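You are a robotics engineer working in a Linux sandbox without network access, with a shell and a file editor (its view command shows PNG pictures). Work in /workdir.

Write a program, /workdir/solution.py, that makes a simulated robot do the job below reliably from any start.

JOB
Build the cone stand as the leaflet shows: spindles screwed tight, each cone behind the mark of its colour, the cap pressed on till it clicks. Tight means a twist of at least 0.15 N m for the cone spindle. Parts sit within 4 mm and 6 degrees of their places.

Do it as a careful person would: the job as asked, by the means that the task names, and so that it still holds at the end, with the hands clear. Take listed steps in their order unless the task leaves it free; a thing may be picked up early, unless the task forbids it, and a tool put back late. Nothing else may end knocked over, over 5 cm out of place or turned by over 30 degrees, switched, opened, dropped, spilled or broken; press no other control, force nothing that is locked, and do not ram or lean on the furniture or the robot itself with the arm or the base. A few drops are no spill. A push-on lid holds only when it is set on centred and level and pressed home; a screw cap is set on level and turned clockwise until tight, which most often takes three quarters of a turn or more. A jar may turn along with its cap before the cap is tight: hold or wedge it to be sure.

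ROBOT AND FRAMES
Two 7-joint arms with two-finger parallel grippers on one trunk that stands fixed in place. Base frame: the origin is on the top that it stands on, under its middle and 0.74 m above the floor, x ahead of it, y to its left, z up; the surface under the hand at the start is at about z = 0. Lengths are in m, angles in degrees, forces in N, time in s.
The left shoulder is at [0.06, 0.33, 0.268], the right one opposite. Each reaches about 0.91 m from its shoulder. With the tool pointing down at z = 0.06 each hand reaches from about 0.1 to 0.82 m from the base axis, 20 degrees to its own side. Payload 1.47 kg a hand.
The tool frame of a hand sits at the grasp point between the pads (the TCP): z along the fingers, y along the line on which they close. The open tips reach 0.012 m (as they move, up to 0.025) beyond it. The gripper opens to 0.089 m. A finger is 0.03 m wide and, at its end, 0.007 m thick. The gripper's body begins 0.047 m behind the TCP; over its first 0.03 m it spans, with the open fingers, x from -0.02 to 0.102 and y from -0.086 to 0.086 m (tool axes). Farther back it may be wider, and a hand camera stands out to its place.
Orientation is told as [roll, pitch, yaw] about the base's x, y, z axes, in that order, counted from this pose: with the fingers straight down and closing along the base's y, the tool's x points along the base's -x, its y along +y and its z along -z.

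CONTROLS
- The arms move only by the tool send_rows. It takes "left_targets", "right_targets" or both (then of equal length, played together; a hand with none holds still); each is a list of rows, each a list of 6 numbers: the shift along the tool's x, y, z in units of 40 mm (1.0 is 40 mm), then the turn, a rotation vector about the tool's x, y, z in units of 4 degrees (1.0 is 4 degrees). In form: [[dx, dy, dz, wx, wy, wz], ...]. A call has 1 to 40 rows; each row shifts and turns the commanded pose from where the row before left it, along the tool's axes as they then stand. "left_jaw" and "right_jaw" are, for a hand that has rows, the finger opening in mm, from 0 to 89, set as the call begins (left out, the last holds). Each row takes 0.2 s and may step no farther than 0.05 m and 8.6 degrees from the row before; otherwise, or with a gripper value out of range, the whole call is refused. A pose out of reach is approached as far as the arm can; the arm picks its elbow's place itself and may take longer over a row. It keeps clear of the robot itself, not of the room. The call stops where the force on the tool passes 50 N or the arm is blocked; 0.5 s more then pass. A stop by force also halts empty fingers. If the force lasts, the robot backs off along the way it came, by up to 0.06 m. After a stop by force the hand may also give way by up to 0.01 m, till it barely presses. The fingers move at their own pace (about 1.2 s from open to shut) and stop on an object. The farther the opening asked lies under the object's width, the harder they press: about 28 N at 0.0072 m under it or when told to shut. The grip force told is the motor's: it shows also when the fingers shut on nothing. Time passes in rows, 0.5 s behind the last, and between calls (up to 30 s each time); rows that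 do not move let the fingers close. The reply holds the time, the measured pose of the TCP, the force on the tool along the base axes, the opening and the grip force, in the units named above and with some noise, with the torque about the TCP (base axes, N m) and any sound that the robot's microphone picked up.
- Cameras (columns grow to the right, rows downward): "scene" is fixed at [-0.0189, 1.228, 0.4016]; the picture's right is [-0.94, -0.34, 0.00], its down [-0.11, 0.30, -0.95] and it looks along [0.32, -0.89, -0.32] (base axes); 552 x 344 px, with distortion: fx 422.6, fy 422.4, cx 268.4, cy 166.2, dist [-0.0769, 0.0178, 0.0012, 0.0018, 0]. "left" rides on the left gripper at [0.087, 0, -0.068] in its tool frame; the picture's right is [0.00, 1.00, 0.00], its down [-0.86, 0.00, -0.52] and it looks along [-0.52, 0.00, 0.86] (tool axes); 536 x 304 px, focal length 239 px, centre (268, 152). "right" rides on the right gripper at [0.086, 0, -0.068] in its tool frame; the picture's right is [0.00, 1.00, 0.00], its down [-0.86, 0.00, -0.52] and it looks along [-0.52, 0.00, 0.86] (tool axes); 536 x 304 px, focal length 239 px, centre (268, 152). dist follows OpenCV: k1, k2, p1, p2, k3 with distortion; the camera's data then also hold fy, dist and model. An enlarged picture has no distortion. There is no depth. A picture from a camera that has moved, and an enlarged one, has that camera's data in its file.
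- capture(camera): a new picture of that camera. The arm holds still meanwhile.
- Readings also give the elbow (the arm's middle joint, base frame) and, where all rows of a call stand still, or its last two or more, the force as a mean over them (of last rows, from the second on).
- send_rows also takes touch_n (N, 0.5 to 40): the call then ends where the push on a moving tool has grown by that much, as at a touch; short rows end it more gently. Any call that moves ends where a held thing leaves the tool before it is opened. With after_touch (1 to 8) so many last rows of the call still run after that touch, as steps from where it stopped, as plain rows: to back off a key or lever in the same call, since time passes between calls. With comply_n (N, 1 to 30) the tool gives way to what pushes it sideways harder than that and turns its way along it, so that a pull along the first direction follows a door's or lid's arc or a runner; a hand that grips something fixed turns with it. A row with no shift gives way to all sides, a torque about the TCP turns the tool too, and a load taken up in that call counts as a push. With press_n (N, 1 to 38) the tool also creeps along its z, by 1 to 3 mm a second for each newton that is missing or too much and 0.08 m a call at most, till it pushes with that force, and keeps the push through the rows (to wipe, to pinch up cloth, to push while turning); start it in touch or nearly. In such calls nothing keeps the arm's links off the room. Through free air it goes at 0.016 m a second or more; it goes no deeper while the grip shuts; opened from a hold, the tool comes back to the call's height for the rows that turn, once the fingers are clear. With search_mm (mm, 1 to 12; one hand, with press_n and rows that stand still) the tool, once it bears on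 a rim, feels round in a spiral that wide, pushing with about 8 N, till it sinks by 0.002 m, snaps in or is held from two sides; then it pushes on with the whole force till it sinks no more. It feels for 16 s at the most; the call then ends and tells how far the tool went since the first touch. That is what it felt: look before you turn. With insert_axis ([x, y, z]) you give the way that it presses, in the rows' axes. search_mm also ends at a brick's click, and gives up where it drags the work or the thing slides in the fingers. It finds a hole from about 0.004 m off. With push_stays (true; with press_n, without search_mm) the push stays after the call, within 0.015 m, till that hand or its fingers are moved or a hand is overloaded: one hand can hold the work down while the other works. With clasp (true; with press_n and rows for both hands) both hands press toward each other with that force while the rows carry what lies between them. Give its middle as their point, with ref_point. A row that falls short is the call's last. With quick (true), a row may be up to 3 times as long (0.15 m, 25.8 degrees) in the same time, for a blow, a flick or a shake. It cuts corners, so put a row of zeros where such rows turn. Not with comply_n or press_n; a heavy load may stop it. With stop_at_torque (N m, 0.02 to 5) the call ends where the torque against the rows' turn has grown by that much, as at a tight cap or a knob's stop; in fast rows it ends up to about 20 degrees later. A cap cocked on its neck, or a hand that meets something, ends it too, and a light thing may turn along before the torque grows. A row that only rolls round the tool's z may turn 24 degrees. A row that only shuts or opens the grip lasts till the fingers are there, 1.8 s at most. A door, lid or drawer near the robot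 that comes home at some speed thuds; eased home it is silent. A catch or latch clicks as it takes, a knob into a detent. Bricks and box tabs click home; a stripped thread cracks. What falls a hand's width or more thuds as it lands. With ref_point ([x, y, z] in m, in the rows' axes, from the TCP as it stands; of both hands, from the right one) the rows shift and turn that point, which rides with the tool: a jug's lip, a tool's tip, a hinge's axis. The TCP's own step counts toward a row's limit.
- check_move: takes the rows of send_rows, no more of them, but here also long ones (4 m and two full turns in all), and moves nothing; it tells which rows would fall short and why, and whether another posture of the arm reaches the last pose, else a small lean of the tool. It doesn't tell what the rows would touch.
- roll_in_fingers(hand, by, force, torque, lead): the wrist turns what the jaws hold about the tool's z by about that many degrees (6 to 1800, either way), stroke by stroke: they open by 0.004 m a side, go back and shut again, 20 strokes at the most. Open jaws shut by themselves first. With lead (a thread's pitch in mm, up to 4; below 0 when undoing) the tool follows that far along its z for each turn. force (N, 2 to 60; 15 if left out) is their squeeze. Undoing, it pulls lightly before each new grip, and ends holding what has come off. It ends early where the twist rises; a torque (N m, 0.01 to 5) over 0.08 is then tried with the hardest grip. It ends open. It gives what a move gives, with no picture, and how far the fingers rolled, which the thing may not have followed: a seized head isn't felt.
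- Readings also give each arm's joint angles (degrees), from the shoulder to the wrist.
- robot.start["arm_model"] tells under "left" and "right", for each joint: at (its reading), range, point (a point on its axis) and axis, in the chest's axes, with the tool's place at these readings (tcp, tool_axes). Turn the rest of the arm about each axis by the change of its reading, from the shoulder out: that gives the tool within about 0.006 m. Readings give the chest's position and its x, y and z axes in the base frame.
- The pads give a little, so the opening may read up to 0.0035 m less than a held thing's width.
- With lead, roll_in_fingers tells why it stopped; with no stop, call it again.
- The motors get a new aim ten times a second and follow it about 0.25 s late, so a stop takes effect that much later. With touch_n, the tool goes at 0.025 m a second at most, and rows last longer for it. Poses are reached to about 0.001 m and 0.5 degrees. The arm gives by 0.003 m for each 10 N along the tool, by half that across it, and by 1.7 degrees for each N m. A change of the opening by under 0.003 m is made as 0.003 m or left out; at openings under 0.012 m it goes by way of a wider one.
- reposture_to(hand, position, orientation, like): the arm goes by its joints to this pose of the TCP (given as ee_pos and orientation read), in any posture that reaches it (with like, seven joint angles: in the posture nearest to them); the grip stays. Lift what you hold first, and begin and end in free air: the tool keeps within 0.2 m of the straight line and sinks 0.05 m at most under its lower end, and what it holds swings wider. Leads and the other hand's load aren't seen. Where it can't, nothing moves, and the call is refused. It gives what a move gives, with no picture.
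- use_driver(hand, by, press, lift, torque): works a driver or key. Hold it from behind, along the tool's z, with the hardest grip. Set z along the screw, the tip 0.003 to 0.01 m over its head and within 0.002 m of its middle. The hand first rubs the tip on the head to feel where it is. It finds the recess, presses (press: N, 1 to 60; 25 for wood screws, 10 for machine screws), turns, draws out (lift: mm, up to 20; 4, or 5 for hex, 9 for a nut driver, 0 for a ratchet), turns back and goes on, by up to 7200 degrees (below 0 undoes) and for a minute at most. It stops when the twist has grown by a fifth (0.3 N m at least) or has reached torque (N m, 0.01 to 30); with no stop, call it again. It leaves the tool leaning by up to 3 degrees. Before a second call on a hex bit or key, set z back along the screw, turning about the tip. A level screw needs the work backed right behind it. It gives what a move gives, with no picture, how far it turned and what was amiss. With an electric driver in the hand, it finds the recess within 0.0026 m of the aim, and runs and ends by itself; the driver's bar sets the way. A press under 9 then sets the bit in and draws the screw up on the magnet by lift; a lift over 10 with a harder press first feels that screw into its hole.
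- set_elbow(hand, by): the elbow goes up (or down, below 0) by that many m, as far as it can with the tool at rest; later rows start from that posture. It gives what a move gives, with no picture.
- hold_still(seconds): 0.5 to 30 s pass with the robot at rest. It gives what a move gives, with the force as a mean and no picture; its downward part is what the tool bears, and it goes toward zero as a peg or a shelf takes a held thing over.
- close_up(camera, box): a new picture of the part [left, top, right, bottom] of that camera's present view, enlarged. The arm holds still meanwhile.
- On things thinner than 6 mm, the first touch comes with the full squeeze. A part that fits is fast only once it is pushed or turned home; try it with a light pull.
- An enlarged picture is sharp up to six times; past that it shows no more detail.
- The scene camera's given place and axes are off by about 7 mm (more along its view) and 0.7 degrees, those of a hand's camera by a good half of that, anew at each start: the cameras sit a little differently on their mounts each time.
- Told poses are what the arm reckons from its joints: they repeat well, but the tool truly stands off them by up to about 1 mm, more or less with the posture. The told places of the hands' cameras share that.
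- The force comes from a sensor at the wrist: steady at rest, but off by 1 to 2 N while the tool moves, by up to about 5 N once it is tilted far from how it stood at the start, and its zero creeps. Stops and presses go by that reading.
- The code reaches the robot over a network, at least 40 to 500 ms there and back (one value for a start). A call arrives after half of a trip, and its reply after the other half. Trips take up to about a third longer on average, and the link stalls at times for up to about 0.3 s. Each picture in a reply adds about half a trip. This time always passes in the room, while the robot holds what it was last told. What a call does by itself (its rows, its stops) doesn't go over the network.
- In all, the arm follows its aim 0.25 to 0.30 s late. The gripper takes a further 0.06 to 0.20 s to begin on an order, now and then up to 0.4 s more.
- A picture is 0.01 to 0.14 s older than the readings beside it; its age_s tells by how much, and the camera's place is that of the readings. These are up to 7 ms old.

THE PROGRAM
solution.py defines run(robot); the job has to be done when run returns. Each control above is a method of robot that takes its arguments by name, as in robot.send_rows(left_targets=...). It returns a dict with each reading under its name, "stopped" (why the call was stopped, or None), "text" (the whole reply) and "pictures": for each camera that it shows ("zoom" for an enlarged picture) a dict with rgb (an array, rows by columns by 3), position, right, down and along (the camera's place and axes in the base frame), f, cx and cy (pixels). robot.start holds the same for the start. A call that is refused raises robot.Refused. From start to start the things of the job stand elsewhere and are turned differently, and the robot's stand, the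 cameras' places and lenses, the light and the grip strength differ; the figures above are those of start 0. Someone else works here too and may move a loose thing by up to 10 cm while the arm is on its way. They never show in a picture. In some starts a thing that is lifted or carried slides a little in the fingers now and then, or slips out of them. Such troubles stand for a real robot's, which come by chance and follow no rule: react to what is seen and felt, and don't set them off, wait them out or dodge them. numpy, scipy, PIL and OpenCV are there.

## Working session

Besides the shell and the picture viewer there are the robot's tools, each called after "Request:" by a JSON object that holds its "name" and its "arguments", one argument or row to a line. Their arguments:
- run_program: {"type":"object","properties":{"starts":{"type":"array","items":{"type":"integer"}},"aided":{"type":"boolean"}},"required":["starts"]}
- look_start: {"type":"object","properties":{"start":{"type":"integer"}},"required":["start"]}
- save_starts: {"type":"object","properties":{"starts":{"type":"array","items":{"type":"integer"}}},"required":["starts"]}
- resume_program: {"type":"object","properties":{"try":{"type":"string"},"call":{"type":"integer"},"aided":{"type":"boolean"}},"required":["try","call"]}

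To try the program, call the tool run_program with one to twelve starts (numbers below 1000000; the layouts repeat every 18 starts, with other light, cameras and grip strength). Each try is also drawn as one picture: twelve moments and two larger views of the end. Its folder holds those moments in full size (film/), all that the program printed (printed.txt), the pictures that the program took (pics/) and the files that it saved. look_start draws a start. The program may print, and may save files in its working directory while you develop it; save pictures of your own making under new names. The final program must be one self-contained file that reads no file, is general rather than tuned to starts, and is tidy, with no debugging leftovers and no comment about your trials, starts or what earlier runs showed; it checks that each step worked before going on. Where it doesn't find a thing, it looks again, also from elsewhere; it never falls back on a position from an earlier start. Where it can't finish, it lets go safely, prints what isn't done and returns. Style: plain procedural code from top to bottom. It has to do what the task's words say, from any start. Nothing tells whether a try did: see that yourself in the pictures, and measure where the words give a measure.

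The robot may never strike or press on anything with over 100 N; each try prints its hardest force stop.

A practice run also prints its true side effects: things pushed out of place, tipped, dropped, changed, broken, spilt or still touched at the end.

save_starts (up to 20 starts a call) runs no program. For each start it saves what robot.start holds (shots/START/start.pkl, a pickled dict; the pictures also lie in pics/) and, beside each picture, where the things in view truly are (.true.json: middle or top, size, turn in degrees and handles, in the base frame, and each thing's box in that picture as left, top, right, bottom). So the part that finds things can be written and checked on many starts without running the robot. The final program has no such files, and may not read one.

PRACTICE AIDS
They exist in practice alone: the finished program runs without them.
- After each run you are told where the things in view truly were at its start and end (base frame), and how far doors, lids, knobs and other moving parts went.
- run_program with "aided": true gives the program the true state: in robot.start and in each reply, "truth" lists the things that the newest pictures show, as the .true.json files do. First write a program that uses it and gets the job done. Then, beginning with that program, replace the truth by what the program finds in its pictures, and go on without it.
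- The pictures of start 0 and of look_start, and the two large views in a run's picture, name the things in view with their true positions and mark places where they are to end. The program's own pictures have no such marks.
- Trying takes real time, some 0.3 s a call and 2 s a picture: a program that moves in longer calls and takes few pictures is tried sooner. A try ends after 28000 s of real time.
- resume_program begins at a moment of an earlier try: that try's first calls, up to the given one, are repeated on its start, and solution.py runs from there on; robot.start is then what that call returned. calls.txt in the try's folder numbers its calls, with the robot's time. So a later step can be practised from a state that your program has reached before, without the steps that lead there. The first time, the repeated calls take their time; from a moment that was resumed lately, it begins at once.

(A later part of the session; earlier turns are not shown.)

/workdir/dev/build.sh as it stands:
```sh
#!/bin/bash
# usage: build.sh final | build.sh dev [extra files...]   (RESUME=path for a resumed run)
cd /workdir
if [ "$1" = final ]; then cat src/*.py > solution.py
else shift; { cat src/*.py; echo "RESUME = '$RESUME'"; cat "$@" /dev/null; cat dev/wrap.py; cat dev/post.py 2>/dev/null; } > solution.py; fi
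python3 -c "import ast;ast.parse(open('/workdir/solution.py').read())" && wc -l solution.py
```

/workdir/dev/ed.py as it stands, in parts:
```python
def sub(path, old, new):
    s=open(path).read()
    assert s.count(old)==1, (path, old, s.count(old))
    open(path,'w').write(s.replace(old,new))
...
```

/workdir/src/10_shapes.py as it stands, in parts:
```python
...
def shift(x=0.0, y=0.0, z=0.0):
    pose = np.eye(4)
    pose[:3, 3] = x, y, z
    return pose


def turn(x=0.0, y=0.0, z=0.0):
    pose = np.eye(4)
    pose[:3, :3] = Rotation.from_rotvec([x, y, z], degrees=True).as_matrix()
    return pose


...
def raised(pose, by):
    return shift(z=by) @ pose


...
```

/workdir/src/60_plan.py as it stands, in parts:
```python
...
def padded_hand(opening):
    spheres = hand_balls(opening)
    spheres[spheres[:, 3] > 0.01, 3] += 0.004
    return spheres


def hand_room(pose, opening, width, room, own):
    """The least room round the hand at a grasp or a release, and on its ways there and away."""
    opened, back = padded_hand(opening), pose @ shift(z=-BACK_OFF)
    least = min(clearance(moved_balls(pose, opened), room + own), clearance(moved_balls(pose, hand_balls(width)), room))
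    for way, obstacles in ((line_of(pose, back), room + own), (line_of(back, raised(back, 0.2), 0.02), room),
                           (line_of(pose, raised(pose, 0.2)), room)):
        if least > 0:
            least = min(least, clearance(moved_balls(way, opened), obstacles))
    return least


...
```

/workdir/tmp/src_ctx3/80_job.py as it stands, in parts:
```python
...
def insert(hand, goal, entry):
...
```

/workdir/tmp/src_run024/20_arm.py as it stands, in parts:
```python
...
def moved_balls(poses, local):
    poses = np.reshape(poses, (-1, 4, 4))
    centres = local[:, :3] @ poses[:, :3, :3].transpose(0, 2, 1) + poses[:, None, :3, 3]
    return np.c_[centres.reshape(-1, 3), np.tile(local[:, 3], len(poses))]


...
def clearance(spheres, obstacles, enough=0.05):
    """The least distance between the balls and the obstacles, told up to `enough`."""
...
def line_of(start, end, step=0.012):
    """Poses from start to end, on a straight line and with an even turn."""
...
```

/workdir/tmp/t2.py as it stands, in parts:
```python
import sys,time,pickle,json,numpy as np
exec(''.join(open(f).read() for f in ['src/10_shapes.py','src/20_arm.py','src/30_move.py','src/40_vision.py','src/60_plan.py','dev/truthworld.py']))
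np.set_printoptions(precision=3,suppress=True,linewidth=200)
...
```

```bash
cd /workdir && cat src/20_arm.py src/30_move.py
```

```text
# ---------------------------------------------------------------- the arms' build

def act(control, **arguments):
    try:
        reply = getattr(state.robot, control)(**arguments)
    except state.robot.Refused as refusal:
        raise Failed("the robot refused: %s" % refusal) from refusal
    if "left_ee_pos" in reply:
        state.reading = reply
    return reply


def tcp(hand):
    pose = shift(*state.reading[hand + "_ee_pos"])
    pose[:3, :3] = Rotation.from_euler("xyz", state.reading[hand + "_orientation"], degrees=True).as_matrix()
    return pose @ DOWN


def joints(hand):
    return np.array(state.reading[hand + "_joint angles"], float)


def gap(hand):
    return state.reading[hand + "_finger_gap"]


def force(hand):
    return np.array(state.reading[hand + "_contact_force"], float)


def other(hand):
    return HANDS[1 - HANDS.index(hand)]


def straight_arm(model, chest):
    """The arm's joint points, axes and tool with all joints at zero."""
    points, axes = np.array(model["point"]) + chest, np.array(model["axis"], float)
    tool = shift(*(np.array(model["tcp"]) + chest))
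    tool[:3, :3] = np.array(model["tool_axes"]).T
    for j, angle in enumerate(model["at"]):
        back = shift(*points[j]) @ turn(*(-angle * axes[j] / norm(axes[j]))) @ shift(*-points[j])
        points[j + 1:] = apply(back, points[j + 1:])
        axes[j + 1:] = axes[j + 1:] @ back[:3, :3].T
        tool = back @ tool
    return SimpleNamespace(points=points, signs=axes.round().sum(1), tip=tool[:3, 3], tool=tool[:3, :3].round(),
                           limits=np.array(model["range"], float), shoulder=points[1],
                           column=SimpleNamespace(pose=shift(*points[1, :2]), pieces=COLUMN))


def about(axis, angles):
    """Rotation matrices about x, y or z (0, 1, 2), one for each angle in radians."""
    i, j = (axis + 1) % 3, (axis + 2) % 3
    matrices = np.tile(np.eye(3), (len(angles), 1, 1))
    matrices[:, i, i] = matrices[:, j, j] = np.cos(angles)
    matrices[:, j, i], matrices[:, i, j] = np.sin(angles), -np.sin(angles)
    return matrices


def forward(hand, postures):
    """The joint points and the tool's pose for each row of joint angles."""
    arm = state.arms[hand]
    angles = np.radians(np.atleast_2d(postures) * arm.signs)
    rotation, points = np.eye(3), [np.tile(arm.points[0], (len(angles), 1))]
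    for j, link in enumerate(np.diff(np.vstack([arm.points, arm.tip]), axis=0)):
        rotation = rotation @ about(1 if j % 2 else 2, angles[:, j])
        points.append(points[-1] + rotation @ link)
    poses = np.tile(np.eye(4), (len(angles), 1, 1))
    poses[:, :3, :3], poses[:, :3, 3] = rotation @ arm.tool, points[-1]
    return np.stack(points, 1), poses


def postures(hand, pose):
    """All joint angles that reach the pose, with the last joint taken in small steps."""
    arm = state.arms[hand]
    points, flange = arm.points, pose[:3, :3] @ arm.tool.T
    q7 = np.radians(np.arange(-168, 168.1, 1.5))
    frame6 = flange @ about(2, -q7)
    reach = pose[:3, 3] - flange @ (arm.tip - points[6]) - frame6 @ (points[6] - points[5]) - points[0]
    upper, fore = points[3] - points[0], points[5] - points[3]
    length = norm(reach, axis=1)
    bend = (length ** 2 - upper @ upper - fore @ fore) / (2 * norm(upper) * norm(fore))
    q4 = np.arccos(np.clip(bend, -1, 1)) + np.arctan2(upper[0], upper[2]) - np.arctan2(fore[0], fore[2])
    elbow = about(1, q4)
    line0 = upper + elbow @ fore
    line0 /= norm(line0, axis=1, keepdims=True)
    side0 = np.cross([0, 1, 0], line0)
    line = reach / length[:, None]
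    along = (frame6[:, :, 1] * line).sum(1)
    across = frame6[:, :, 1] - along[:, None] * line
    cosine = -(elbow[:, :, 2] * line0).sum(1) * along / (
        (elbow[:, :, 2] * side0).sum(1) * norm(across, axis=1) + 1e-12)
    across /= norm(across, axis=1, keepdims=True) + 1e-12
    exists = (np.abs(bend) < 1) & (np.abs(cosine) < 1)
    found = []
    for swivel in (1, -1):
        sine = swivel * np.sqrt(np.clip(1 - cosine ** 2, 0, 1))
        side = cosine[:, None] * across + sine[:, None] * np.cross(line, across)
        frame3 = (np.stack([line, side, np.cross(line, side)], 2)
                  @ np.stack([line0, side0, np.cross(line0, side0)], 1))
        wrist = (frame3 @ elbow).transpose(0, 2, 1) @ frame6
        q5, q6 = np.arctan2(-wrist[:, 0, 1], wrist[:, 1, 1]), np.arctan2(-wrist[:, 2, 0], wrist[:, 2, 2])
        for sign in (1, -1):
            q1 = np.arctan2(sign * frame3[:, 1, 2], sign * frame3[:, 0, 2])
            q2 = sign * np.arccos(np.clip(frame3[:, 2, 2], -1, 1))
            q3 = np.arctan2(sign * frame3[:, 2, 1], -sign * frame3[:, 2, 0])
            found.append(np.stack([q1, q2, q3, q4, q5, q6, q7], 1)[exists])
    found = np.degrees(np.vstack(found)) * arm.signs
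    return found[((found > arm.limits[:, 0] + 3) & (found < arm.limits[:, 1] - 3)).all(1)]


def awkwardness(angles):
    """Zero with the elbow up and every joint well within its range."""
    q1, q2, q3, q4, q5, q6, q7 = np.moveaxis(angles, -1, 0)
    return ((np.abs(q3) + np.abs(q5)) / 60 + np.maximum(q4 - 172, 0) / 4 + np.maximum(15 - q4, 0) / 10
            + np.maximum(np.abs(q7) - 120, 0) / 30 + np.maximum(np.abs(q1) - 140, 0) / 20
            + np.maximum(np.abs(q2) - 95, 0) / 10 + np.maximum(np.abs(q6 - 70) - 55, 0) / 25)


def posture(hand, pose, near=None):
    """The least awkward joint angles for the pose, or those close to `near`; None if out of reach."""
    found = postures(hand, pose)
    if not len(found):
        return None
    cost = awkwardness(found)
    if near is not None:
        cost = cost + norm(found - near, axis=1) / 20
    return found[cost.argmin()]


# ---------------------------------------------------------------- clearance

def finger_tip(opening):
    """How far the fingertips reach beyond the TCP."""
    return np.sqrt(0.055 ** 2 - (opening / 2 - 0.0089) ** 2) - 0.030


def balls(xs, ys, zs, radius):
    return np.array([[x, y, z, radius] for x in xs for y in ys for z in zs], float) / 1000


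HAND_BODY = np.vstack([
    balls([4], [-26, 0, 26], [-72, -98, -125], 29), balls([0], [0], [-150, -190, -230], 48),
    balls([-44], [-6, 6], [-91, -107], 17), balls([90], [0], [-82], 20),
    balls([42], [0], [-116], 12), balls([58], [0], [-105], 11), balls([73], [0], [-94], 11)])


def hand_balls(opening):
    """The hand as balls (x, y, z, radius) in the tool frame."""
    half, tip = opening * 500, finger_tip(opening) * 1000
    knuckle = np.interp(half, [0, 16, 44.5], [51, 66, 86]), np.interp(half, [0, 16, 44.5], [-38, -45, -67])
    finger = [balls([-11.5, -4, 4, 11.5], [half + 3.5], tip - np.array([3.5, 11, 19, 27, 35]), 3.6),
              balls([0], [half + 6], tip - np.array([16, 28]), 8)]
    for part in np.linspace(0, 1, 4):
        y, z = (1 - part) * np.array([half + 12, tip - 45]) + part * (np.array(knuckle) - [11, 4])
        finger.append(balls([-6, 6], [y], [z], 12))
    finger = np.vstack(finger)
    return np.vstack([finger, finger * [1, -1, 1, 1], HAND_BODY])


def moved_balls(poses, local):
    poses = np.reshape(poses, (-1, 4, 4))
    centres = local[:, :3] @ poses[:, :3, :3].transpose(0, 2, 1) + poses[:, None, :3, 3]
    return np.c_[centres.reshape(-1, 3), np.tile(local[:, 3], len(poses))]


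def body_balls(thing, pose, radius=0.0):
    points = apply(pose, corners(thing)[::3])
    return np.c_[points, np.full(len(points), radius)]


def unit(vectors):
    return vectors / norm(vectors, axis=-1, keepdims=True)


def arm_balls(hand, angles):
    """Balls along the upper arm and the forearm with their housings, for each row of joint angles."""
    shoulder, elbow, wrist, flange, tip = np.moveaxis(forward(hand, angles)[0][:, [1, 3, 5, 6, 7]], 1, 0)
    upper, fore = elbow - shoulder, wrist - elbow
    side = 1 if hand == "left" else -1
    by_shoulder = -0.072 * side * about(2, np.radians(np.atleast_2d(angles)[:, 0] * state.arms[hand].signs[0]))[:, :, 1]
    by_elbow = 0.072 * side * unit(np.cross(upper, fore))
    by_wrist = 0.04 * side * unit(np.cross(flange - wrist, tip - flange))
    centres = ([shoulder + by_shoulder + part * upper for part in (0, 0.2, 0.4)]
               + [shoulder + part * upper for part in (0.2, 0.4, 0.6, 0.8, 1)]
               + [elbow + by_elbow + part * fore for part in (0, 0.2, 0.4)]
               + [elbow + part * fore for part in (0.4, 0.6, 0.8, 1)]
               + [elbow + by_wrist + part * fore for part in (0.7, 0.85, 1)])
    return np.c_[np.vstack(centres), np.full(len(upper) * len(centres), 0.053)]


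def robot_balls(hand):
    return np.vstack([moved_balls(tcp(hand), hand_balls(gap(hand))), arm_balls(hand, joints(hand))])


COLUMN = [piece(lathe((64, 0), (64, 12))), piece(lathe((50, 0), (50, 200))),
          piece(lathe((50, 170), (68, 230), (68, 300), (50, 330)))]
BULGE = [piece(lathe((35, 200), (68, 235), (68, 450)))]
MAST = SimpleNamespace(pose=np.eye(4), pieces=[piece(lathe((48, 0), (48, 120))),
                                               piece(lathe((40, 0), (40, 700), x=-20))])
TABLE = SimpleNamespace(pose=np.eye(4), pieces=[piece(block(4000, 4000, -500, 0))])


def fixtures():
    return [arm.column for arm in state.arms.values()] + [MAST] + state.bulges


def solids(things, quality="solid"):
    """For each piece that is solid, or opaque: its planes, and the two corners of the box round it."""
    found = []
    for thing in things:
        for part in thing.pieces:
            if getattr(part, quality):
                points = apply(thing.pose, part.points)
                found.append((placed_planes(part.planes, thing.pose), points.min(0), points.max(0)))
    return found


def clearance(spheres, obstacles, enough=0.05):
    """The least distance between the balls and the obstacles, told up to `enough`."""
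    least, centres, radii = enough, spheres[:, :3], spheres[:, 3]
    low, high = centres - radii[:, None] - enough, centres + radii[:, None] + enough
    for planes, bottom, ceiling in obstacles:
        near = ((high > bottom) & (low < ceiling)).all(1)
        if near.any():
            beyond = (centres[near] @ planes[:, :3].T + planes[:, 3]).max(1)
            boxed = norm(np.maximum(0, np.maximum(bottom - centres[near], centres[near] - ceiling)), axis=1)
            least = min(least, (np.maximum(beyond, np.where(boxed > 0, boxed, -1)) - radii[near]).min())
    return least


def ball_clearance(first, second):
    return (norm(first[:, None, :3] - second[:, :3], axis=2) - first[:, None, 3] - second[:, 3]).min()


def line_of(start, end, step=0.012):
    """Poses from start to end, on a straight line and with an even turn."""
    twist = rotation_vector(inv(start) @ end)
    count = int(max(1, np.ceil(apart(start, end) / step), np.ceil(norm(twist) / 8)))
    return [shift(*(end[:3, 3] - start[:3, 3]) * part) @ start @ turn(*twist * part)
            for part in np.linspace(0, 1, count + 1)]


# ---------------------------------------------------------------- moving

def rows_along(poses):
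    steps = [inv(a) @ b for a, b in zip(poses, poses[1:])]
    return [np.r_[step[:3, 3] / 0.04, rotation_vector(step) / 4].tolist() for step in steps]


def send(hand, goals, jaw=None, **options):
    """Takes the hand through the poses, one row each, and returns the last reply."""
    if jaw is not None:
        options[hand + "_jaw"] = float(np.clip(jaw * 1000, 0, 89))
    for first in range(0, len(goals), 40):
        part = goals[first:first + 40]
        reply = act("send_rows", **{hand + "_targets": rows_along([state.aims[hand]] + part)}, **options)
        is_free_of_load = norm(force(hand)) < 2
        state.aims[hand] = part[-1]
        if reply["stopped"] or (is_free_of_load and apart(tcp(hand), part[-1]) > 0.003):
            state.aims[hand] = tcp(hand)
            break
    check_load(hand)
    return reply


def move(hand, goal, step=0.04, **options):
    """Goes in a straight line."""
    return send(hand, line_of(state.aims[hand], goal, step)[1:], **options)


def move_freely(hand, goal, **options):
    """Goes in a straight line on which nothing should be met."""
    reply = move(hand, goal, **options)
    if reply["stopped"] or apart(tcp(hand), goal) > 0.008:
        raise Failed("the %s hand did not get where it should (%s)" % (hand, reply["stopped"] or "out of reach"))


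def creep(hand, goal, step):
    """Goes slowly in a straight line, and stops at a touch. Tells whether the hand got there."""
    is_stopped = move(hand, goal, step, touch_n=5)["stopped"]
    return apart(tcp(hand), goal) < (0.0015 if is_stopped else 0.003)


def can_move(hand, *goals):
    poses = [tcp(hand)]
    for goal in goals:
        poses += line_of(poses[-1], goal, 0.03)[1:]
    return "every row is in reach" in act("check_move", **{hand + "_targets": rows_along(poses)[:40]})["text"]


def set_jaw(hand, opening):
    if abs(gap(hand) - opening) > 0.003:
        send(hand, [state.aims[hand]], jaw=opening)


def steady_force(hand):
    act("hold_still", seconds=0.5)
    return force(hand)


def check_load(hand):
    """Keeps a held thing's pose with the hand, and notices if it has left the fingers."""
    load = state.loads[hand]
    if load:
        load.thing.pose = tcp(hand) @ inv(load.grasp)
        if gap(hand) < 0.006 or "left the tool" in (state.reading["stopped"] or ""):
            state.loads[hand], state.retreats[hand] = None, raised(tcp(hand), 0.08)
            load.thing.lost = True
            raise Failed("the %s slipped out of the fingers" % load.thing.kind)


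def standing_things():
    held = [load.thing for load in state.loads.values() if load]
    return [thing for thing in state.things if not thing.lost and not any(thing is h for h in held)]


def path_clearance(hand, angles, poses):
    """The least room round the hand, its load and the arm on a way."""
    body = hand_balls(gap(hand))
    load = state.loads[hand]
    if load:
        body = np.vstack([body, body_balls(load.thing, inv(load.grasp), 0.003)])
    body = moved_balls(poses, body)
    links = arm_balls(hand, angles)
    room = solids(standing_things() + [TABLE])
    return min(clearance(np.vstack([body, links]), room), clearance(body, solids(fixtures())) + 0.015,
               ball_clearance(np.vstack([body[::7], links]), robot_balls(other(hand))[::3]) + 0.005)


def stages(hand, start, end, height, swerve):
    """Joint angles that part a way into short ones, with the tool kept up at this height.

    In its middle the way bends to one side by `swerve`. None if that is out of reach or leaves the kit's area.
    """
    stops = np.linspace(start, end, int(np.abs(end - start)[:6].max() / 50) + (3 if swerve else 2))
    poses = forward(hand, stops)[1]
    aside = turn(z=heading((poses[-1] - poses[0])[:, 3]))[:3, 1] * swerve
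    for k in range(1, len(stops) - 1):
        pose = shift(*aside) @ raised(poses[k], max(0, height - poses[k][2, 3]))
        angles = posture(hand, pose, stops[k])
        if swerve and (angles is None or np.abs(angles - stops[k]).max() > 45 or beyond_kit(pose[:3, 3]) > 0.05):
            return None
        if angles is not None:
            stops[k] = angles
    return stops


def crossing(hand, goal, angles, lowest):
    """The lowest roomy way to cross over to above the goal. None if all are blocked.

    A load is carried round what stands in the way rather than over it, if that can be.
    """
    start, now, ways = tcp(hand), joints(hand), []
    least = min(0.012, path_clearance(hand, now, start) - 0.002)
    for height in np.arange(lowest, 0.56, 0.025):
        first, last = (raised(pose, max(0, height - pose[2, 3])) for pose in (start, goal))
        begin, end = posture(hand, first, now), posture(hand, last, angles)
        if begin is None or height <= start[2, 3]:
            first, begin = start, now
        for swerve in (0, 0.05, -0.05, 0.1, -0.1) if state.loads[hand] else [0]:
            stops = None if end is None else stages(hand, begin, end, height, swerve)
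            if stops is None:
                continue
            way = np.vstack([np.linspace(a, b, int(np.abs(b - a).max() / 3) + 2) for a, b in zip(stops, stops[1:])])
            room = path_clearance(hand, way, forward(hand, way)[1])
            found = SimpleNamespace(height=height, first=first, stops=stops[1:], cost=height / 50 - room,
                                    poses=[*forward(hand, stops)[1][1:-1], last])
            if room > 0.03:
                return found
            if room > least:
                ways.append(found)
    return min(ways, key=lambda way: way.cost, default=None)


def reposture(hand, pose, angles, splits=3):
    """Goes by the joints, in shorter stretches if the robot asks for that. Tells whether it found a way."""
    orientation = Rotation.from_matrix((pose @ DOWN)[:3, :3]).as_euler("xyz", degrees=True)
    try:
        reply = act("reposture_to", hand=hand, position=pose[:3, 3].tolist(),
                    orientation=orientation.tolist(), like=angles.tolist())
    except Failed:
        between = (joints(hand) + angles) / 2
        return (splits > 0 and reposture(hand, forward(hand, between)[1][0], between, splits - 1)
                and reposture(hand, pose, angles, splits - 1))
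    state.aims[hand] = tcp(hand) if reply["stopped"] else pose
    check_load(hand)
    if reply["stopped"]:
        raise Failed("the %s arm was stopped on its way (%s)" % (hand, reply["stopped"]))
    return True


def back_out(hand):
    """Backs off along the fingers if the robot's own body keeps the hand from going straight up."""
    if tcp(hand)[2, 3] < 0.15 and not can_move(hand, raised(tcp(hand), 0.15)):
        move(hand, tcp(hand) @ shift(z=-0.07), 0.01, touch_n=10)


def travel(hand, goal, angles=None):
    """Takes the hand to a pose in free air, over whatever stands between."""
    angles = posture(hand, goal) if angles is None else angles
    if angles is None:
        raise Failed("a pose is out of the %s hand's reach" % hand)
    if np.abs(angles - joints(hand)).max() < 25 and apart(tcp(hand), goal) < 0.1:
        if path_clearance(hand, [joints(hand), angles], line_of(tcp(hand), goal)) > 0.008:
            return move_freely(hand, goal)
    back_out(hand)
    way = crossing(hand, goal, angles, min(tcp(hand)[2, 3], goal[2, 3]))
    while way:
        if apart(way.first, tcp(hand)) > 0.002:
            move_freely(hand, way.first)
        if all(reposture(hand, pose, stop) for pose, stop in zip(way.poses, way.stops)):
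            return move_freely(hand, goal)
        way = crossing(hand, goal, angles, way.height + 0.04)
    raise Failed("no clear way for the %s hand" % hand)
```

```bash
cd /workdir && cat tmp/dry.py; cat dev/wrap.py; cat tmp/sum.sh; ls dev; cat dev/post.py 2>/dev/null
```

```text
# kinematic dry run without vision:  dry.py "[layouts]" [seed]
__name__='x'
exec(open('/workdir/tmp/t3.py').read().split('def pick(t,p)')[0])
class Fake:
    class Refused(Exception): pass
    def put(s,h,pose,q):
        r=dict(state.reading);r[h+'_ee_pos']=pose[:3,3].tolist();r[h+'_orientation']=Rotation.from_matrix((pose@DOWN)[:3,:3]).as_euler('xyz',degrees=True).tolist();r[h+'_joint angles']=list(q);r['stopped']=None;r['text']='heard: snap';return r
    def send_rows(s,**k):
        h='left' if 'left_targets' in k else 'right';pose=state.aims[h];q=joints(h)
        for row in k[h+'_targets']:
            pose=pose@shift(*np.array(row[:3])*.04)@turn(*np.array(row[3:])*4)
        q2=posture(h,pose,q)
        if q2 is None: print('      unreachable',mm(pose[:3,3]));pose=tcp(h);q2=q
        r=s.put(h,pose,q2)
        if h+'_jaw' in k: r[h+'_finger_gap']=k[h+'_jaw']/1000 or getattr(s,'width',0)
        return r
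    def reposture_to(s,hand,position,orientation,like):
        pose=shift(*position);pose[:3,:3]=Rotation.from_euler('xyz',orientation,degrees=True).as_matrix()
        way=np.linspace(joints(hand),like,40);c=path_clearance(hand,way,forward(hand,way)[1])
        if c<.028: print('      narrow',mm(c),mm(position))
        return s.put(hand,pose@DOWN,like)
    def check_move(s,**k): return dict(text='every row is in reach')
    def hold_still(s,**k): return state.reading
take=lambda *a,**k:None
notice_changes=lambda v:False
look_at=lambda *a:None
measure_load=lambda h:True
measure_carrier=lambda *a:None
def settle_in(thing,side):
    thing.pose,thing.carrier,thing.side,thing.lost=place_of(thing.kind,side),carrier_of(thing.kind),side,False;return True
def pull_tight(h,s): s.twist=.25 if s.twist>.1 and lean(tcp(h)@DOWN)>5 else .18
_reach_for=reach_for
def reach_for(t,p):
    if p.tilt: print('   knurl tilt',p.tilt,'cost',round(p.cost,1),mm(p.grasp[:3,3]),p.angles.round())
    _reach_for(t,p)
_roll=roll
def roll(*a,**k): _roll(*a,**k);return True
_sweep=sweep
def sweep(*a):
    r=_sweep(*a)
    if abs(r)<80: print('      sweep',r)
    return r
def inspect():
    for pose in itertools.islice(overlooks(state.main, middle(state.base)), 3): travel(state.main,pose)
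_pick=pick
def pick(t,p):
    state.robot.width=p.width
    if p.cost>3.5 or lean(t.pose)>30: print('   pick',t.kind,'tilt',p.tilt,'cost',round(p.cost,1),p.angles.round())
    _pick(t,p)
_set_down=set_down
def set_down(h,p): print('   detour',state.loads[h].thing.kind,round(lean(p.goal)),mm(p.goal[:2,3]),round(p.cost,1));_set_down(h,p)
def find_again(t): t.lost=False
_shove=shove
def shove(t,p): print('   shove',t.kind,'cost',round(p.cost,1),mm(p.start[:3,3]),mm(p.end[:3,3]),'lean',round(lean(p.start@DOWN)),p.angles.round());_shove(t,p)
_print=print
def print(*a,**k):
    if 'tight at' not in str(a[0]): _print(*a,**k)
def setup(s):
    st=pickle.load(open(f'/workdir/shots/{s}/start.pkl','rb'));f=Fake();f.start=st;begin(f);world(s)
    for h in HANDS: rise(h)
    idle=other(state.main);travel(idle, home(idle, bearing(idle, tcp(idle)[:3, 3]), 0.2));park(idle)
    if norm(middle(state.base) - state.arms[idle].shoulder) < 0.65: turn_further(idle)
    state.bulges = [SimpleNamespace(pose=shift(*arm_balls(idle, joints(idle))[0, :2]), pieces=BULGE)]
def shuffle(rng):
    for t in state.things:
        if t.kind in GRIPS and not t.kind.endswith('pole') and rng.random()<.3:
            for _ in range(50):
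                a=rng.uniform(0,6.3);old=t.pose;t.pose=shift(*rng.uniform(.04,.1)*np.array([np.cos(a),np.sin(a)]))@old
                pts=apply(t.pose,corners(t))
                if clearance(np.c_[pts,np.zeros(len(pts))],surroundings(t)[1])>.02: break
                t.pose=old
for s in eval(sys.argv[1]):
    t0=time.time();setup(s);print('layout',s,'idle at',mm(tcp(other(state.main))[:3,3]))
    if len(sys.argv)>2: shuffle(np.random.default_rng(int(sys.argv[2])+s*100))
    survey=lambda:None
    begin0,begin=begin,lambda r:None
    run(None);begin=begin0
    print('   end',mm(tcp(state.main)[:3,3]),'time',round(time.time()-t0),flush=True)


# ======================= development wrapper (not part of the final program) =======================
import os, pickle, time, traceback, json, glob, copy, sys
np.set_printoptions(precision=4, suppress=True, linewidth=220)
DEV = SimpleNamespace(calls=0, views=[], truth=None, log=None, t0=time.time(), shots=0)
def say(*a):
    DEV.log.write(' '.join(str(x) for x in a) + '\n'); DEV.log.flush()
def mm(v): return np.round(np.asarray(v, float) * 1000, 1)
def prt(*a):
    say('PRINT', *a); sys.stdout.write(' '.join(str(x) for x in a) + '\n')
print = prt
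_act = act
def act(control, **k):
    DEV.calls += 1
    hand = k.get('hand') or k.get('camera') or ('left' if 'left_targets' in k else 'right' if 'right_targets' in k else getattr(state, 'main', 'left'))
    short = {a: (len(b) if a.endswith('targets') else np.round(b, 3).tolist() if a != 'like' else np.round(b).astype(int).tolist()) for a, b in k.items() if a not in ('hand', 'camera', 'box', 'position', 'orientation')}
    try: r = _act(control, **k)
    except Failed as e:
        say(f'#{DEV.calls} {control} {short} REFUSED {e}'); raise
    if r.get('truth') is not None: DEV.truth = r['truth']
    extra = ' | '.join(l for l in r['text'].split('\n') if l.strip() and not l.startswith(('time_s', 'left_', 'right_', 'chest', 'left joints', 'right joints', 'truth')))
    if 'left_ee_pos' in r:
        say(f"#{DEV.calls} t{r['time_s']:.0f} {control[:6]} {hand[0]} {str(short).replace(hand + '_', '').replace(chr(39), '')} p{mm(r[hand + '_ee_pos'])} F{r[hand + '_contact_force']} M{r[hand + '_moment']} g{r[hand + '_finger_gap'] * 1e3:.1f}", ('q' + str(joints(hand).round().astype(int)).replace('  ', ' ')), 'STOP ' + r['stopped'] if r['stopped'] else '', extra[:400])
    elif control == 'check_move' and 'every row' not in extra: say(f'#{DEV.calls} check', extra[:400])
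    return r
_new_view = new_view
def new_view(hand, picture):
    v = _new_view(hand, picture); v.n = len(DEV.views)
    DEV.views.append(v.n)
    pickle.dump(dict(hand=hand, tool=v.tool, f=v.f, rgb=np.asarray(picture['rgb']), centre=v.centre, robot=v.robot, mount=state.mounts[hand], call=DEV.calls,
                     truth=DEV.truth, things=[(t.kind, t.pose, t.lost, bool(t.carrier)) for t in state.things], gap=gap(hand), load=state.loads[hand] and (state.loads[hand].thing.kind, state.loads[hand].grasp)), open(f'v{v.n:03d}.pkl', 'wb'))
    return v
def overlay(thing, view, sighting, text):
    im = np.ascontiguousarray(view.rgb.astype(np.uint8)[:, :, ::-1])
    o = outline(thing, view)
    for p in project(view, apply(thing.pose, o.points)): cv2.circle(im, (int(p[0] * 8), int(p[1] * 8)), 8, (255, 0, 255), -1, cv2.LINE_AA, 3)
    close = np.abs(sighting.misses) < max(1, 0.0007 / sighting.pixel)
    for p in project(view, apply(thing.pose, sighting.points[close])): cv2.circle(im, (int(p[0] * 8), int(p[1] * 8)), 8, (0, 255, 0), -1, cv2.LINE_AA, 3)
    cv2.putText(im, text, (3, 14), 0, .45, (0, 0, 0), 3); cv2.putText(im, text, (3, 14), 0, .45, (255, 255, 255), 1)
    cv2.imwrite(f'o{DEV.shots:03d}.jpg', im); DEV.shots += 1
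_match = match
def match(thing, view, frame, spread, span=None):
    before = thing.pose
    s = _match(thing, view, frame, spread, span)
    if view.f > 250 or state.loads[view.hand]:
        d = inv(frame) @ thing.pose @ inv(before) @ frame
        say(f'   match o{DEV.shots} v{view.n} {thing.kind} sup {s.support:.2f} n {s.shown} share {s.share:.2f} d {mm(d[:3, 3])} {rotation_vector(d).round(1)} at {mm(thing.pose[:3, 3])}')
        overlay(thing, view, s, f'o{DEV.shots} v{view.n} {thing.kind} {s.support:.2f}')
    return s
def checkpoint(tag):
    keep = {k: v for k, v in vars(state).items() if k not in ('robot', 'reading')}
    pickle.dump((keep, DEV.calls), open(f'c{DEV.calls:03d}.pkl', 'wb'))
    say(f'CHECKPOINT {DEV.calls} {tag} real {time.time() - DEV.t0:.0f}')
def wrap(name, before=None, after=None):
    inner = globals()[name]
    def outer(*a, **k):
        if before: before(*a, **k)
        r = inner(*a, **k)
        if after: after(r, *a, **k)
        return r
    globals()[name] = outer
wrap('pick', lambda t, p: say('PLAN pick', t.kind, p.hand, 'tilt', p.tilt, 'cost', round(p.cost, 1), 'at', mm(t.pose[:3, 3]), 'lean', round(lean(t.pose)), p.angles.round()))
wrap('set_down', lambda h, p: say('DETOUR to', mm(p.goal[:3, 3]), 'lean', round(lean(p.goal)), 'cost', round(p.cost, 1), p.angles.round()))
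wrap('shove', lambda t, p: say('PLAN shove', t.kind, 'cost', round(p.cost, 1), mm(p.start[:3, 3]), mm(p.end[:3, 3]), 'lean', round(lean(p.start @ DOWN)), p.angles.round()))
wrap('do_step', None, lambda r, k, s: checkpoint('done ' + k))
wrap('survey', None, lambda r: checkpoint('surveyed'))
wrap('tighten', lambda s: checkpoint('before tighten'))
wrap('press_home', lambda s: checkpoint('before press'))
wrap('let_go', lambda h: say('   seated', state.loads[h].thing.kind, mm(state.loads[h].thing.pose[:3, 3]), 'lean', round(lean(state.loads[h].thing.pose), 1)))
wrap('find_again', None, lambda r, t: say('NOTE found', t.kind, mm(t.pose[:3, 3]), 'lean', round(lean(t.pose))))
wrap('pull_tight', None, lambda r, h, s: say('NOTE twist', round(s.twist, 3)))
wrap('reach_for', lambda t, p: say('PLAN reach tilt', p.tilt, 'cost', round(p.cost, 1), p.angles.round()))
wrap('sweep', None, lambda r, *a: say('   stroke', r))
_match_resting = match_resting
def match_resting(thing, view, span=0.012):
    s = _match_resting(thing, view, span)
    if span == 0.004 and view.f < 250: say('NOTE inspect', view.n, thing.kind, 'sup', round(s.support, 2), 'share', round(s.share, 2), mm(thing.pose[:3, 3]))
    return s
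_hops = hops
def hops(hand, goal, entry):
    for sunk in _hops(hand, goal, entry):
        say('   rim' , mm((state.loads[hand].thing.pose - goal)[:2, 3]), 'sunk', mm(sunk), force(hand))
        yield sunk
def layout_of(start):
    return int(np.argmin([norm(np.r_[d['left_ee_pos'], d['right_ee_pos']] - np.r_[start['left_ee_pos'], start['right_ee_pos']]) for d in (pickle.load(open(f'/workdir/shots/{s}/start.pkl', 'rb')) for s in range(18))]))
def restore(robot):
    keep, DEV.calls = pickle.load(open(RESUME, 'rb'))
    vars(state).update(keep); state.robot = robot; state.reading = robot.start
    for t in state.things:
        t.pieces = SHAPES[t.kind]
    state.tried = getattr(state, 'tried', []); state.bulges = getattr(state, 'bulges', [])
    for arm in state.arms.values(): arm.column.pieces = COLUMN
    if 'left_ee_pos' not in robot.start: act('hold_still', seconds=0.5)
_run = run
def run(robot):
    DEV.log = open('log.txt', 'w')
    try:
        if RESUME:
            restore(robot); resumed()
        else: _run(robot)
    except Exception:
        say(traceback.format_exc()); sys.stdout.write(traceback.format_exc())
    finally:
        say('END real', round(time.time() - DEV.t0), 'calls', DEV.calls, 'views', len(DEV.views))
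#!/bin/bash
# short story of a run
for d in "$@"; do echo "== $d"; grep -E "PLAN|DETOUR|PRINT|REFUSED|^#[0-9]+ check|END|heard|NOTE (found|twist|drop)|rim|Error|File|surveyed" $d/log.txt | sed -E 's/ +/ /g; s/\[ /[/g; s/ \]/]/g; s/; the commanded pose.*//; s/ F\[.*(heard|STOP)/ \1/' | awk '/^ rim/{n++;last=$0;next} {if(n>1)print "   hops",n,last; n=0; print}' | grep -vE "PLAN pick (dish|yellow cone|red cone|lower pole|upper pole|bar|cap) [a-z]+ tilt -?[12]?0 cost [01]\." | cut -c1-${W:-150}; done
build.sh
drop.py
e1.py
e2.py
e3.py
e_drop.py
e_rec.py
e_ref.py
ed.py
fit0.py
lib0.py
lib1.py
off.py
r1.py
r2.py
truthworld.py
wrap.py
x1.py
x2.py
```

```bash
cd /workdir && cat src/10_shapes.py | sed -n 1,80p; cat dev/ed.py
```

```text
"""Builds the cone stand in the leaflet's order.

Every thing is a pose and a few convex pieces. The same pieces are laid over the hand cameras'
pictures to measure where the thing is, and are used to keep the hands clear of it.
Poses are 4 x 4 matrices in the base frame, in metres; angles are in degrees.
"""
import itertools
from types import SimpleNamespace

import cv2
import numpy as np
from numpy.linalg import inv, norm
from scipy import ndimage
from scipy.spatial import ConvexHull
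from scipy.spatial.transform import Rotation

HANDS = ("left", "right")
state = SimpleNamespace()


class Failed(Exception):
    """A step cannot be done."""


def attempt(action, *arguments):
    """Does the action, and tells whether that worked."""
    try:
        action(*arguments)
    except Failed as trouble:
        print("Trouble: %s." % trouble)
        return False
    return True


# ---------------------------------------------------------------- poses

DOWN = np.diag([-1.0, 1.0, -1.0, 1.0])


def shift(x=0.0, y=0.0, z=0.0):
    pose = np.eye(4)
    pose[:3, 3] = x, y, z
    return pose


def turn(x=0.0, y=0.0, z=0.0):
    pose = np.eye(4)
    pose[:3, :3] = Rotation.from_rotvec([x, y, z], degrees=True).as_matrix()
    return pose


def apply(pose, points):
    return np.asarray(points) @ pose[:3, :3].T + pose[:3, 3]


def rotation_vector(pose):
    return Rotation.from_matrix(pose[:3, :3]).as_rotvec(degrees=True)


def heading(vector):
    return np.degrees(np.arctan2(vector[1], vector[0]))


def wrapped(angle):
    return (angle + 180) % 360 - 180


def lean(pose):
    """How far the pose's z axis is from upright."""
    return np.degrees(np.arccos(np.clip(pose[2, 2], -1, 1)))


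def apart(a, b):
    return norm(a[:3, 3] - b[:3, 3])


def is_like(a, b, distance, angle):
    return apart(a, b) < distance and norm(rotation_vector(inv(a) @ b)) < angle


def sub(path, old, new):
    s=open(path).read()
    assert s.count(old)==1, (path, old, s.count(old))
    open(path,'w').write(s.replace(old,new))
def cut(path, start, end, new):
    s=open(path).read()
    i=s.index(start); j=s.index(end,i) if end else len(s)
    open(path,'w').write(s[:i]+new+s[j:])
```

```bash
cd /workdir && cat > tmp/e1.py <<'EOF'
import sys; sys.path.insert(0,'dev')
from ed import *
sub('src/20_arm.py','''    return [shift(*(end[:3, 3] - start[:3, 3]) * part) @ start @ turn(*twist * part)
            for part in np.linspace(0, 1, count + 1)]
''','''    parts, poses = np.linspace(0, 1, count + 1)[:, None], np.tile(start, (count + 1, 1, 1))
    poses[:, :3, :3] = start[:3, :3] @ Rotation.from_rotvec(twist * parts, degrees=True).as_matrix()
    poses[:, :3, 3] += (end - start)[:3, 3] * parts
    return list(poses)
''')
sub('src/20_arm.py','''def hand_balls(opening):
''','''@functools.lru_cache
def hand_balls(opening):
''')
sub('src/10_shapes.py','import itertools\n','import functools\nimport itertools\n')
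sub('src/60_plan.py','''    spheres = hand_balls(opening)
    spheres[spheres[:, 3] > 0.01, 3] += 0.004
''','''    spheres = hand_balls(opening).copy()
    spheres[spheres[:, 3] > 0.01, 3] += 0.004
''')
sub('src/60_plan.py','''    for way, obstacles in ((line_of(pose, back), room + own), (line_of(back, raised(back, 0.2), 0.02), room),
                           (line_of(pose, raised(pose, 0.2)), room)):
        if least > 0:
            least = min(least, clearance(moved_balls(way, opened), obstacles))
''','''    for way, obstacles in (((pose, back), room + own), ((back, raised(back, 0.2), 0.02), room),
                           ((pose, raised(pose, 0.2)), room)):
        if least > 0:
            least = min(least, clearance(moved_balls(line_of(*way), opened), obstacles))
''')
EOF
python3 tmp/e1.py && grep -n "hand_balls(" src/*.py && python3 --version && dev/build.sh dev && (time python3 tmp/dry.py "[13,1]") 2>&1 | tail -40
```

```text
src/20_arm.py:148:def hand_balls(opening):
src/20_arm.py:193:    return np.vstack([moved_balls(tcp(hand), hand_balls(gap(hand))), arm_balls(hand, joints(hand))])
src/30_move.py:77:    body = hand_balls(gap(hand))
src/40_vision.py:22:                           robot=moved_balls(tool, hand_balls(gap(hand))))
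src/60_plan.py:44:    spheres = hand_balls(opening).copy()
src/60_plan.py:52:    least = min(clearance(moved_balls(pose, opened), room + own), clearance(moved_balls(pose, hand_balls(width)), room))
src/60_plan.py:223:    spheres, own = hand_balls(0), solids([thing])
src/80_job.py:249:                or clearance(moved_balls(centre @ turn(z=further), hand_balls(0.03)), room) < 0.012):
Python 3.13.15
2458 solution.py
layout 13 idle at [ 135.3 -536.8  650. ]
   pick spindle tilt -105 cost 1.1 [ 43. -34.   2. 167.  -9.  54. -46.]
   detour spindle 94 [277.3 697.5] 5.6
   pick spindle tilt -65 cost 2.4 [-133.   28.   55.  118.    3.   60. -120.]
   knurl tilt 30 cost 3.6 [-1.7 -9.6 28.8] [ -86.  -40.   -1.  170.   35.   59. -117.]
   shove spindle cost 5.8 [332.4 316.9  31. ] [336.7 192.9  31. ] lean 28 [ 30. -43.  -4. 178. -43.  45. -33.]
   pick spindle tilt -55 cost 3.4 [100.  32. -50. 114.  -0.  76. 140.]
   knurl tilt 30 cost 3.9 [-9.1  3.3 28.8] [  -0.  -31.  -40.  157.   -2.   73. -141.]
   end [135.3 536.6 650. ] time 149
layout 1 idle at [ 135.2 -536.7  650. ]
   knurl tilt 30 cost 3.6 [-4.9 -8.4 28.8] [ -34.  -40.  -52.  161.   -2.   55. -105.]
   pick spindle tilt -65 cost 5.9 [ 153.   36. -106.  152.   11.   54.  110.]
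   knurl tilt 30 cost 3.9 [-9.7  0.  28.8] [ -13.  -41.  -39.  163.   -2.   71. -129.]
   end [135.2 536.7 650. ] time 62

real	3m31.770s
user	3m30.252s
sys	0m0.251s
```

```bash
cd /workdir && echo "WELL_TIGHT = 0.4" > dev/e_knurl.py && dev/build.sh dev dev/e_knurl.py && cp -r src tmp/src_run026
```

```text
2459 solution.py
```

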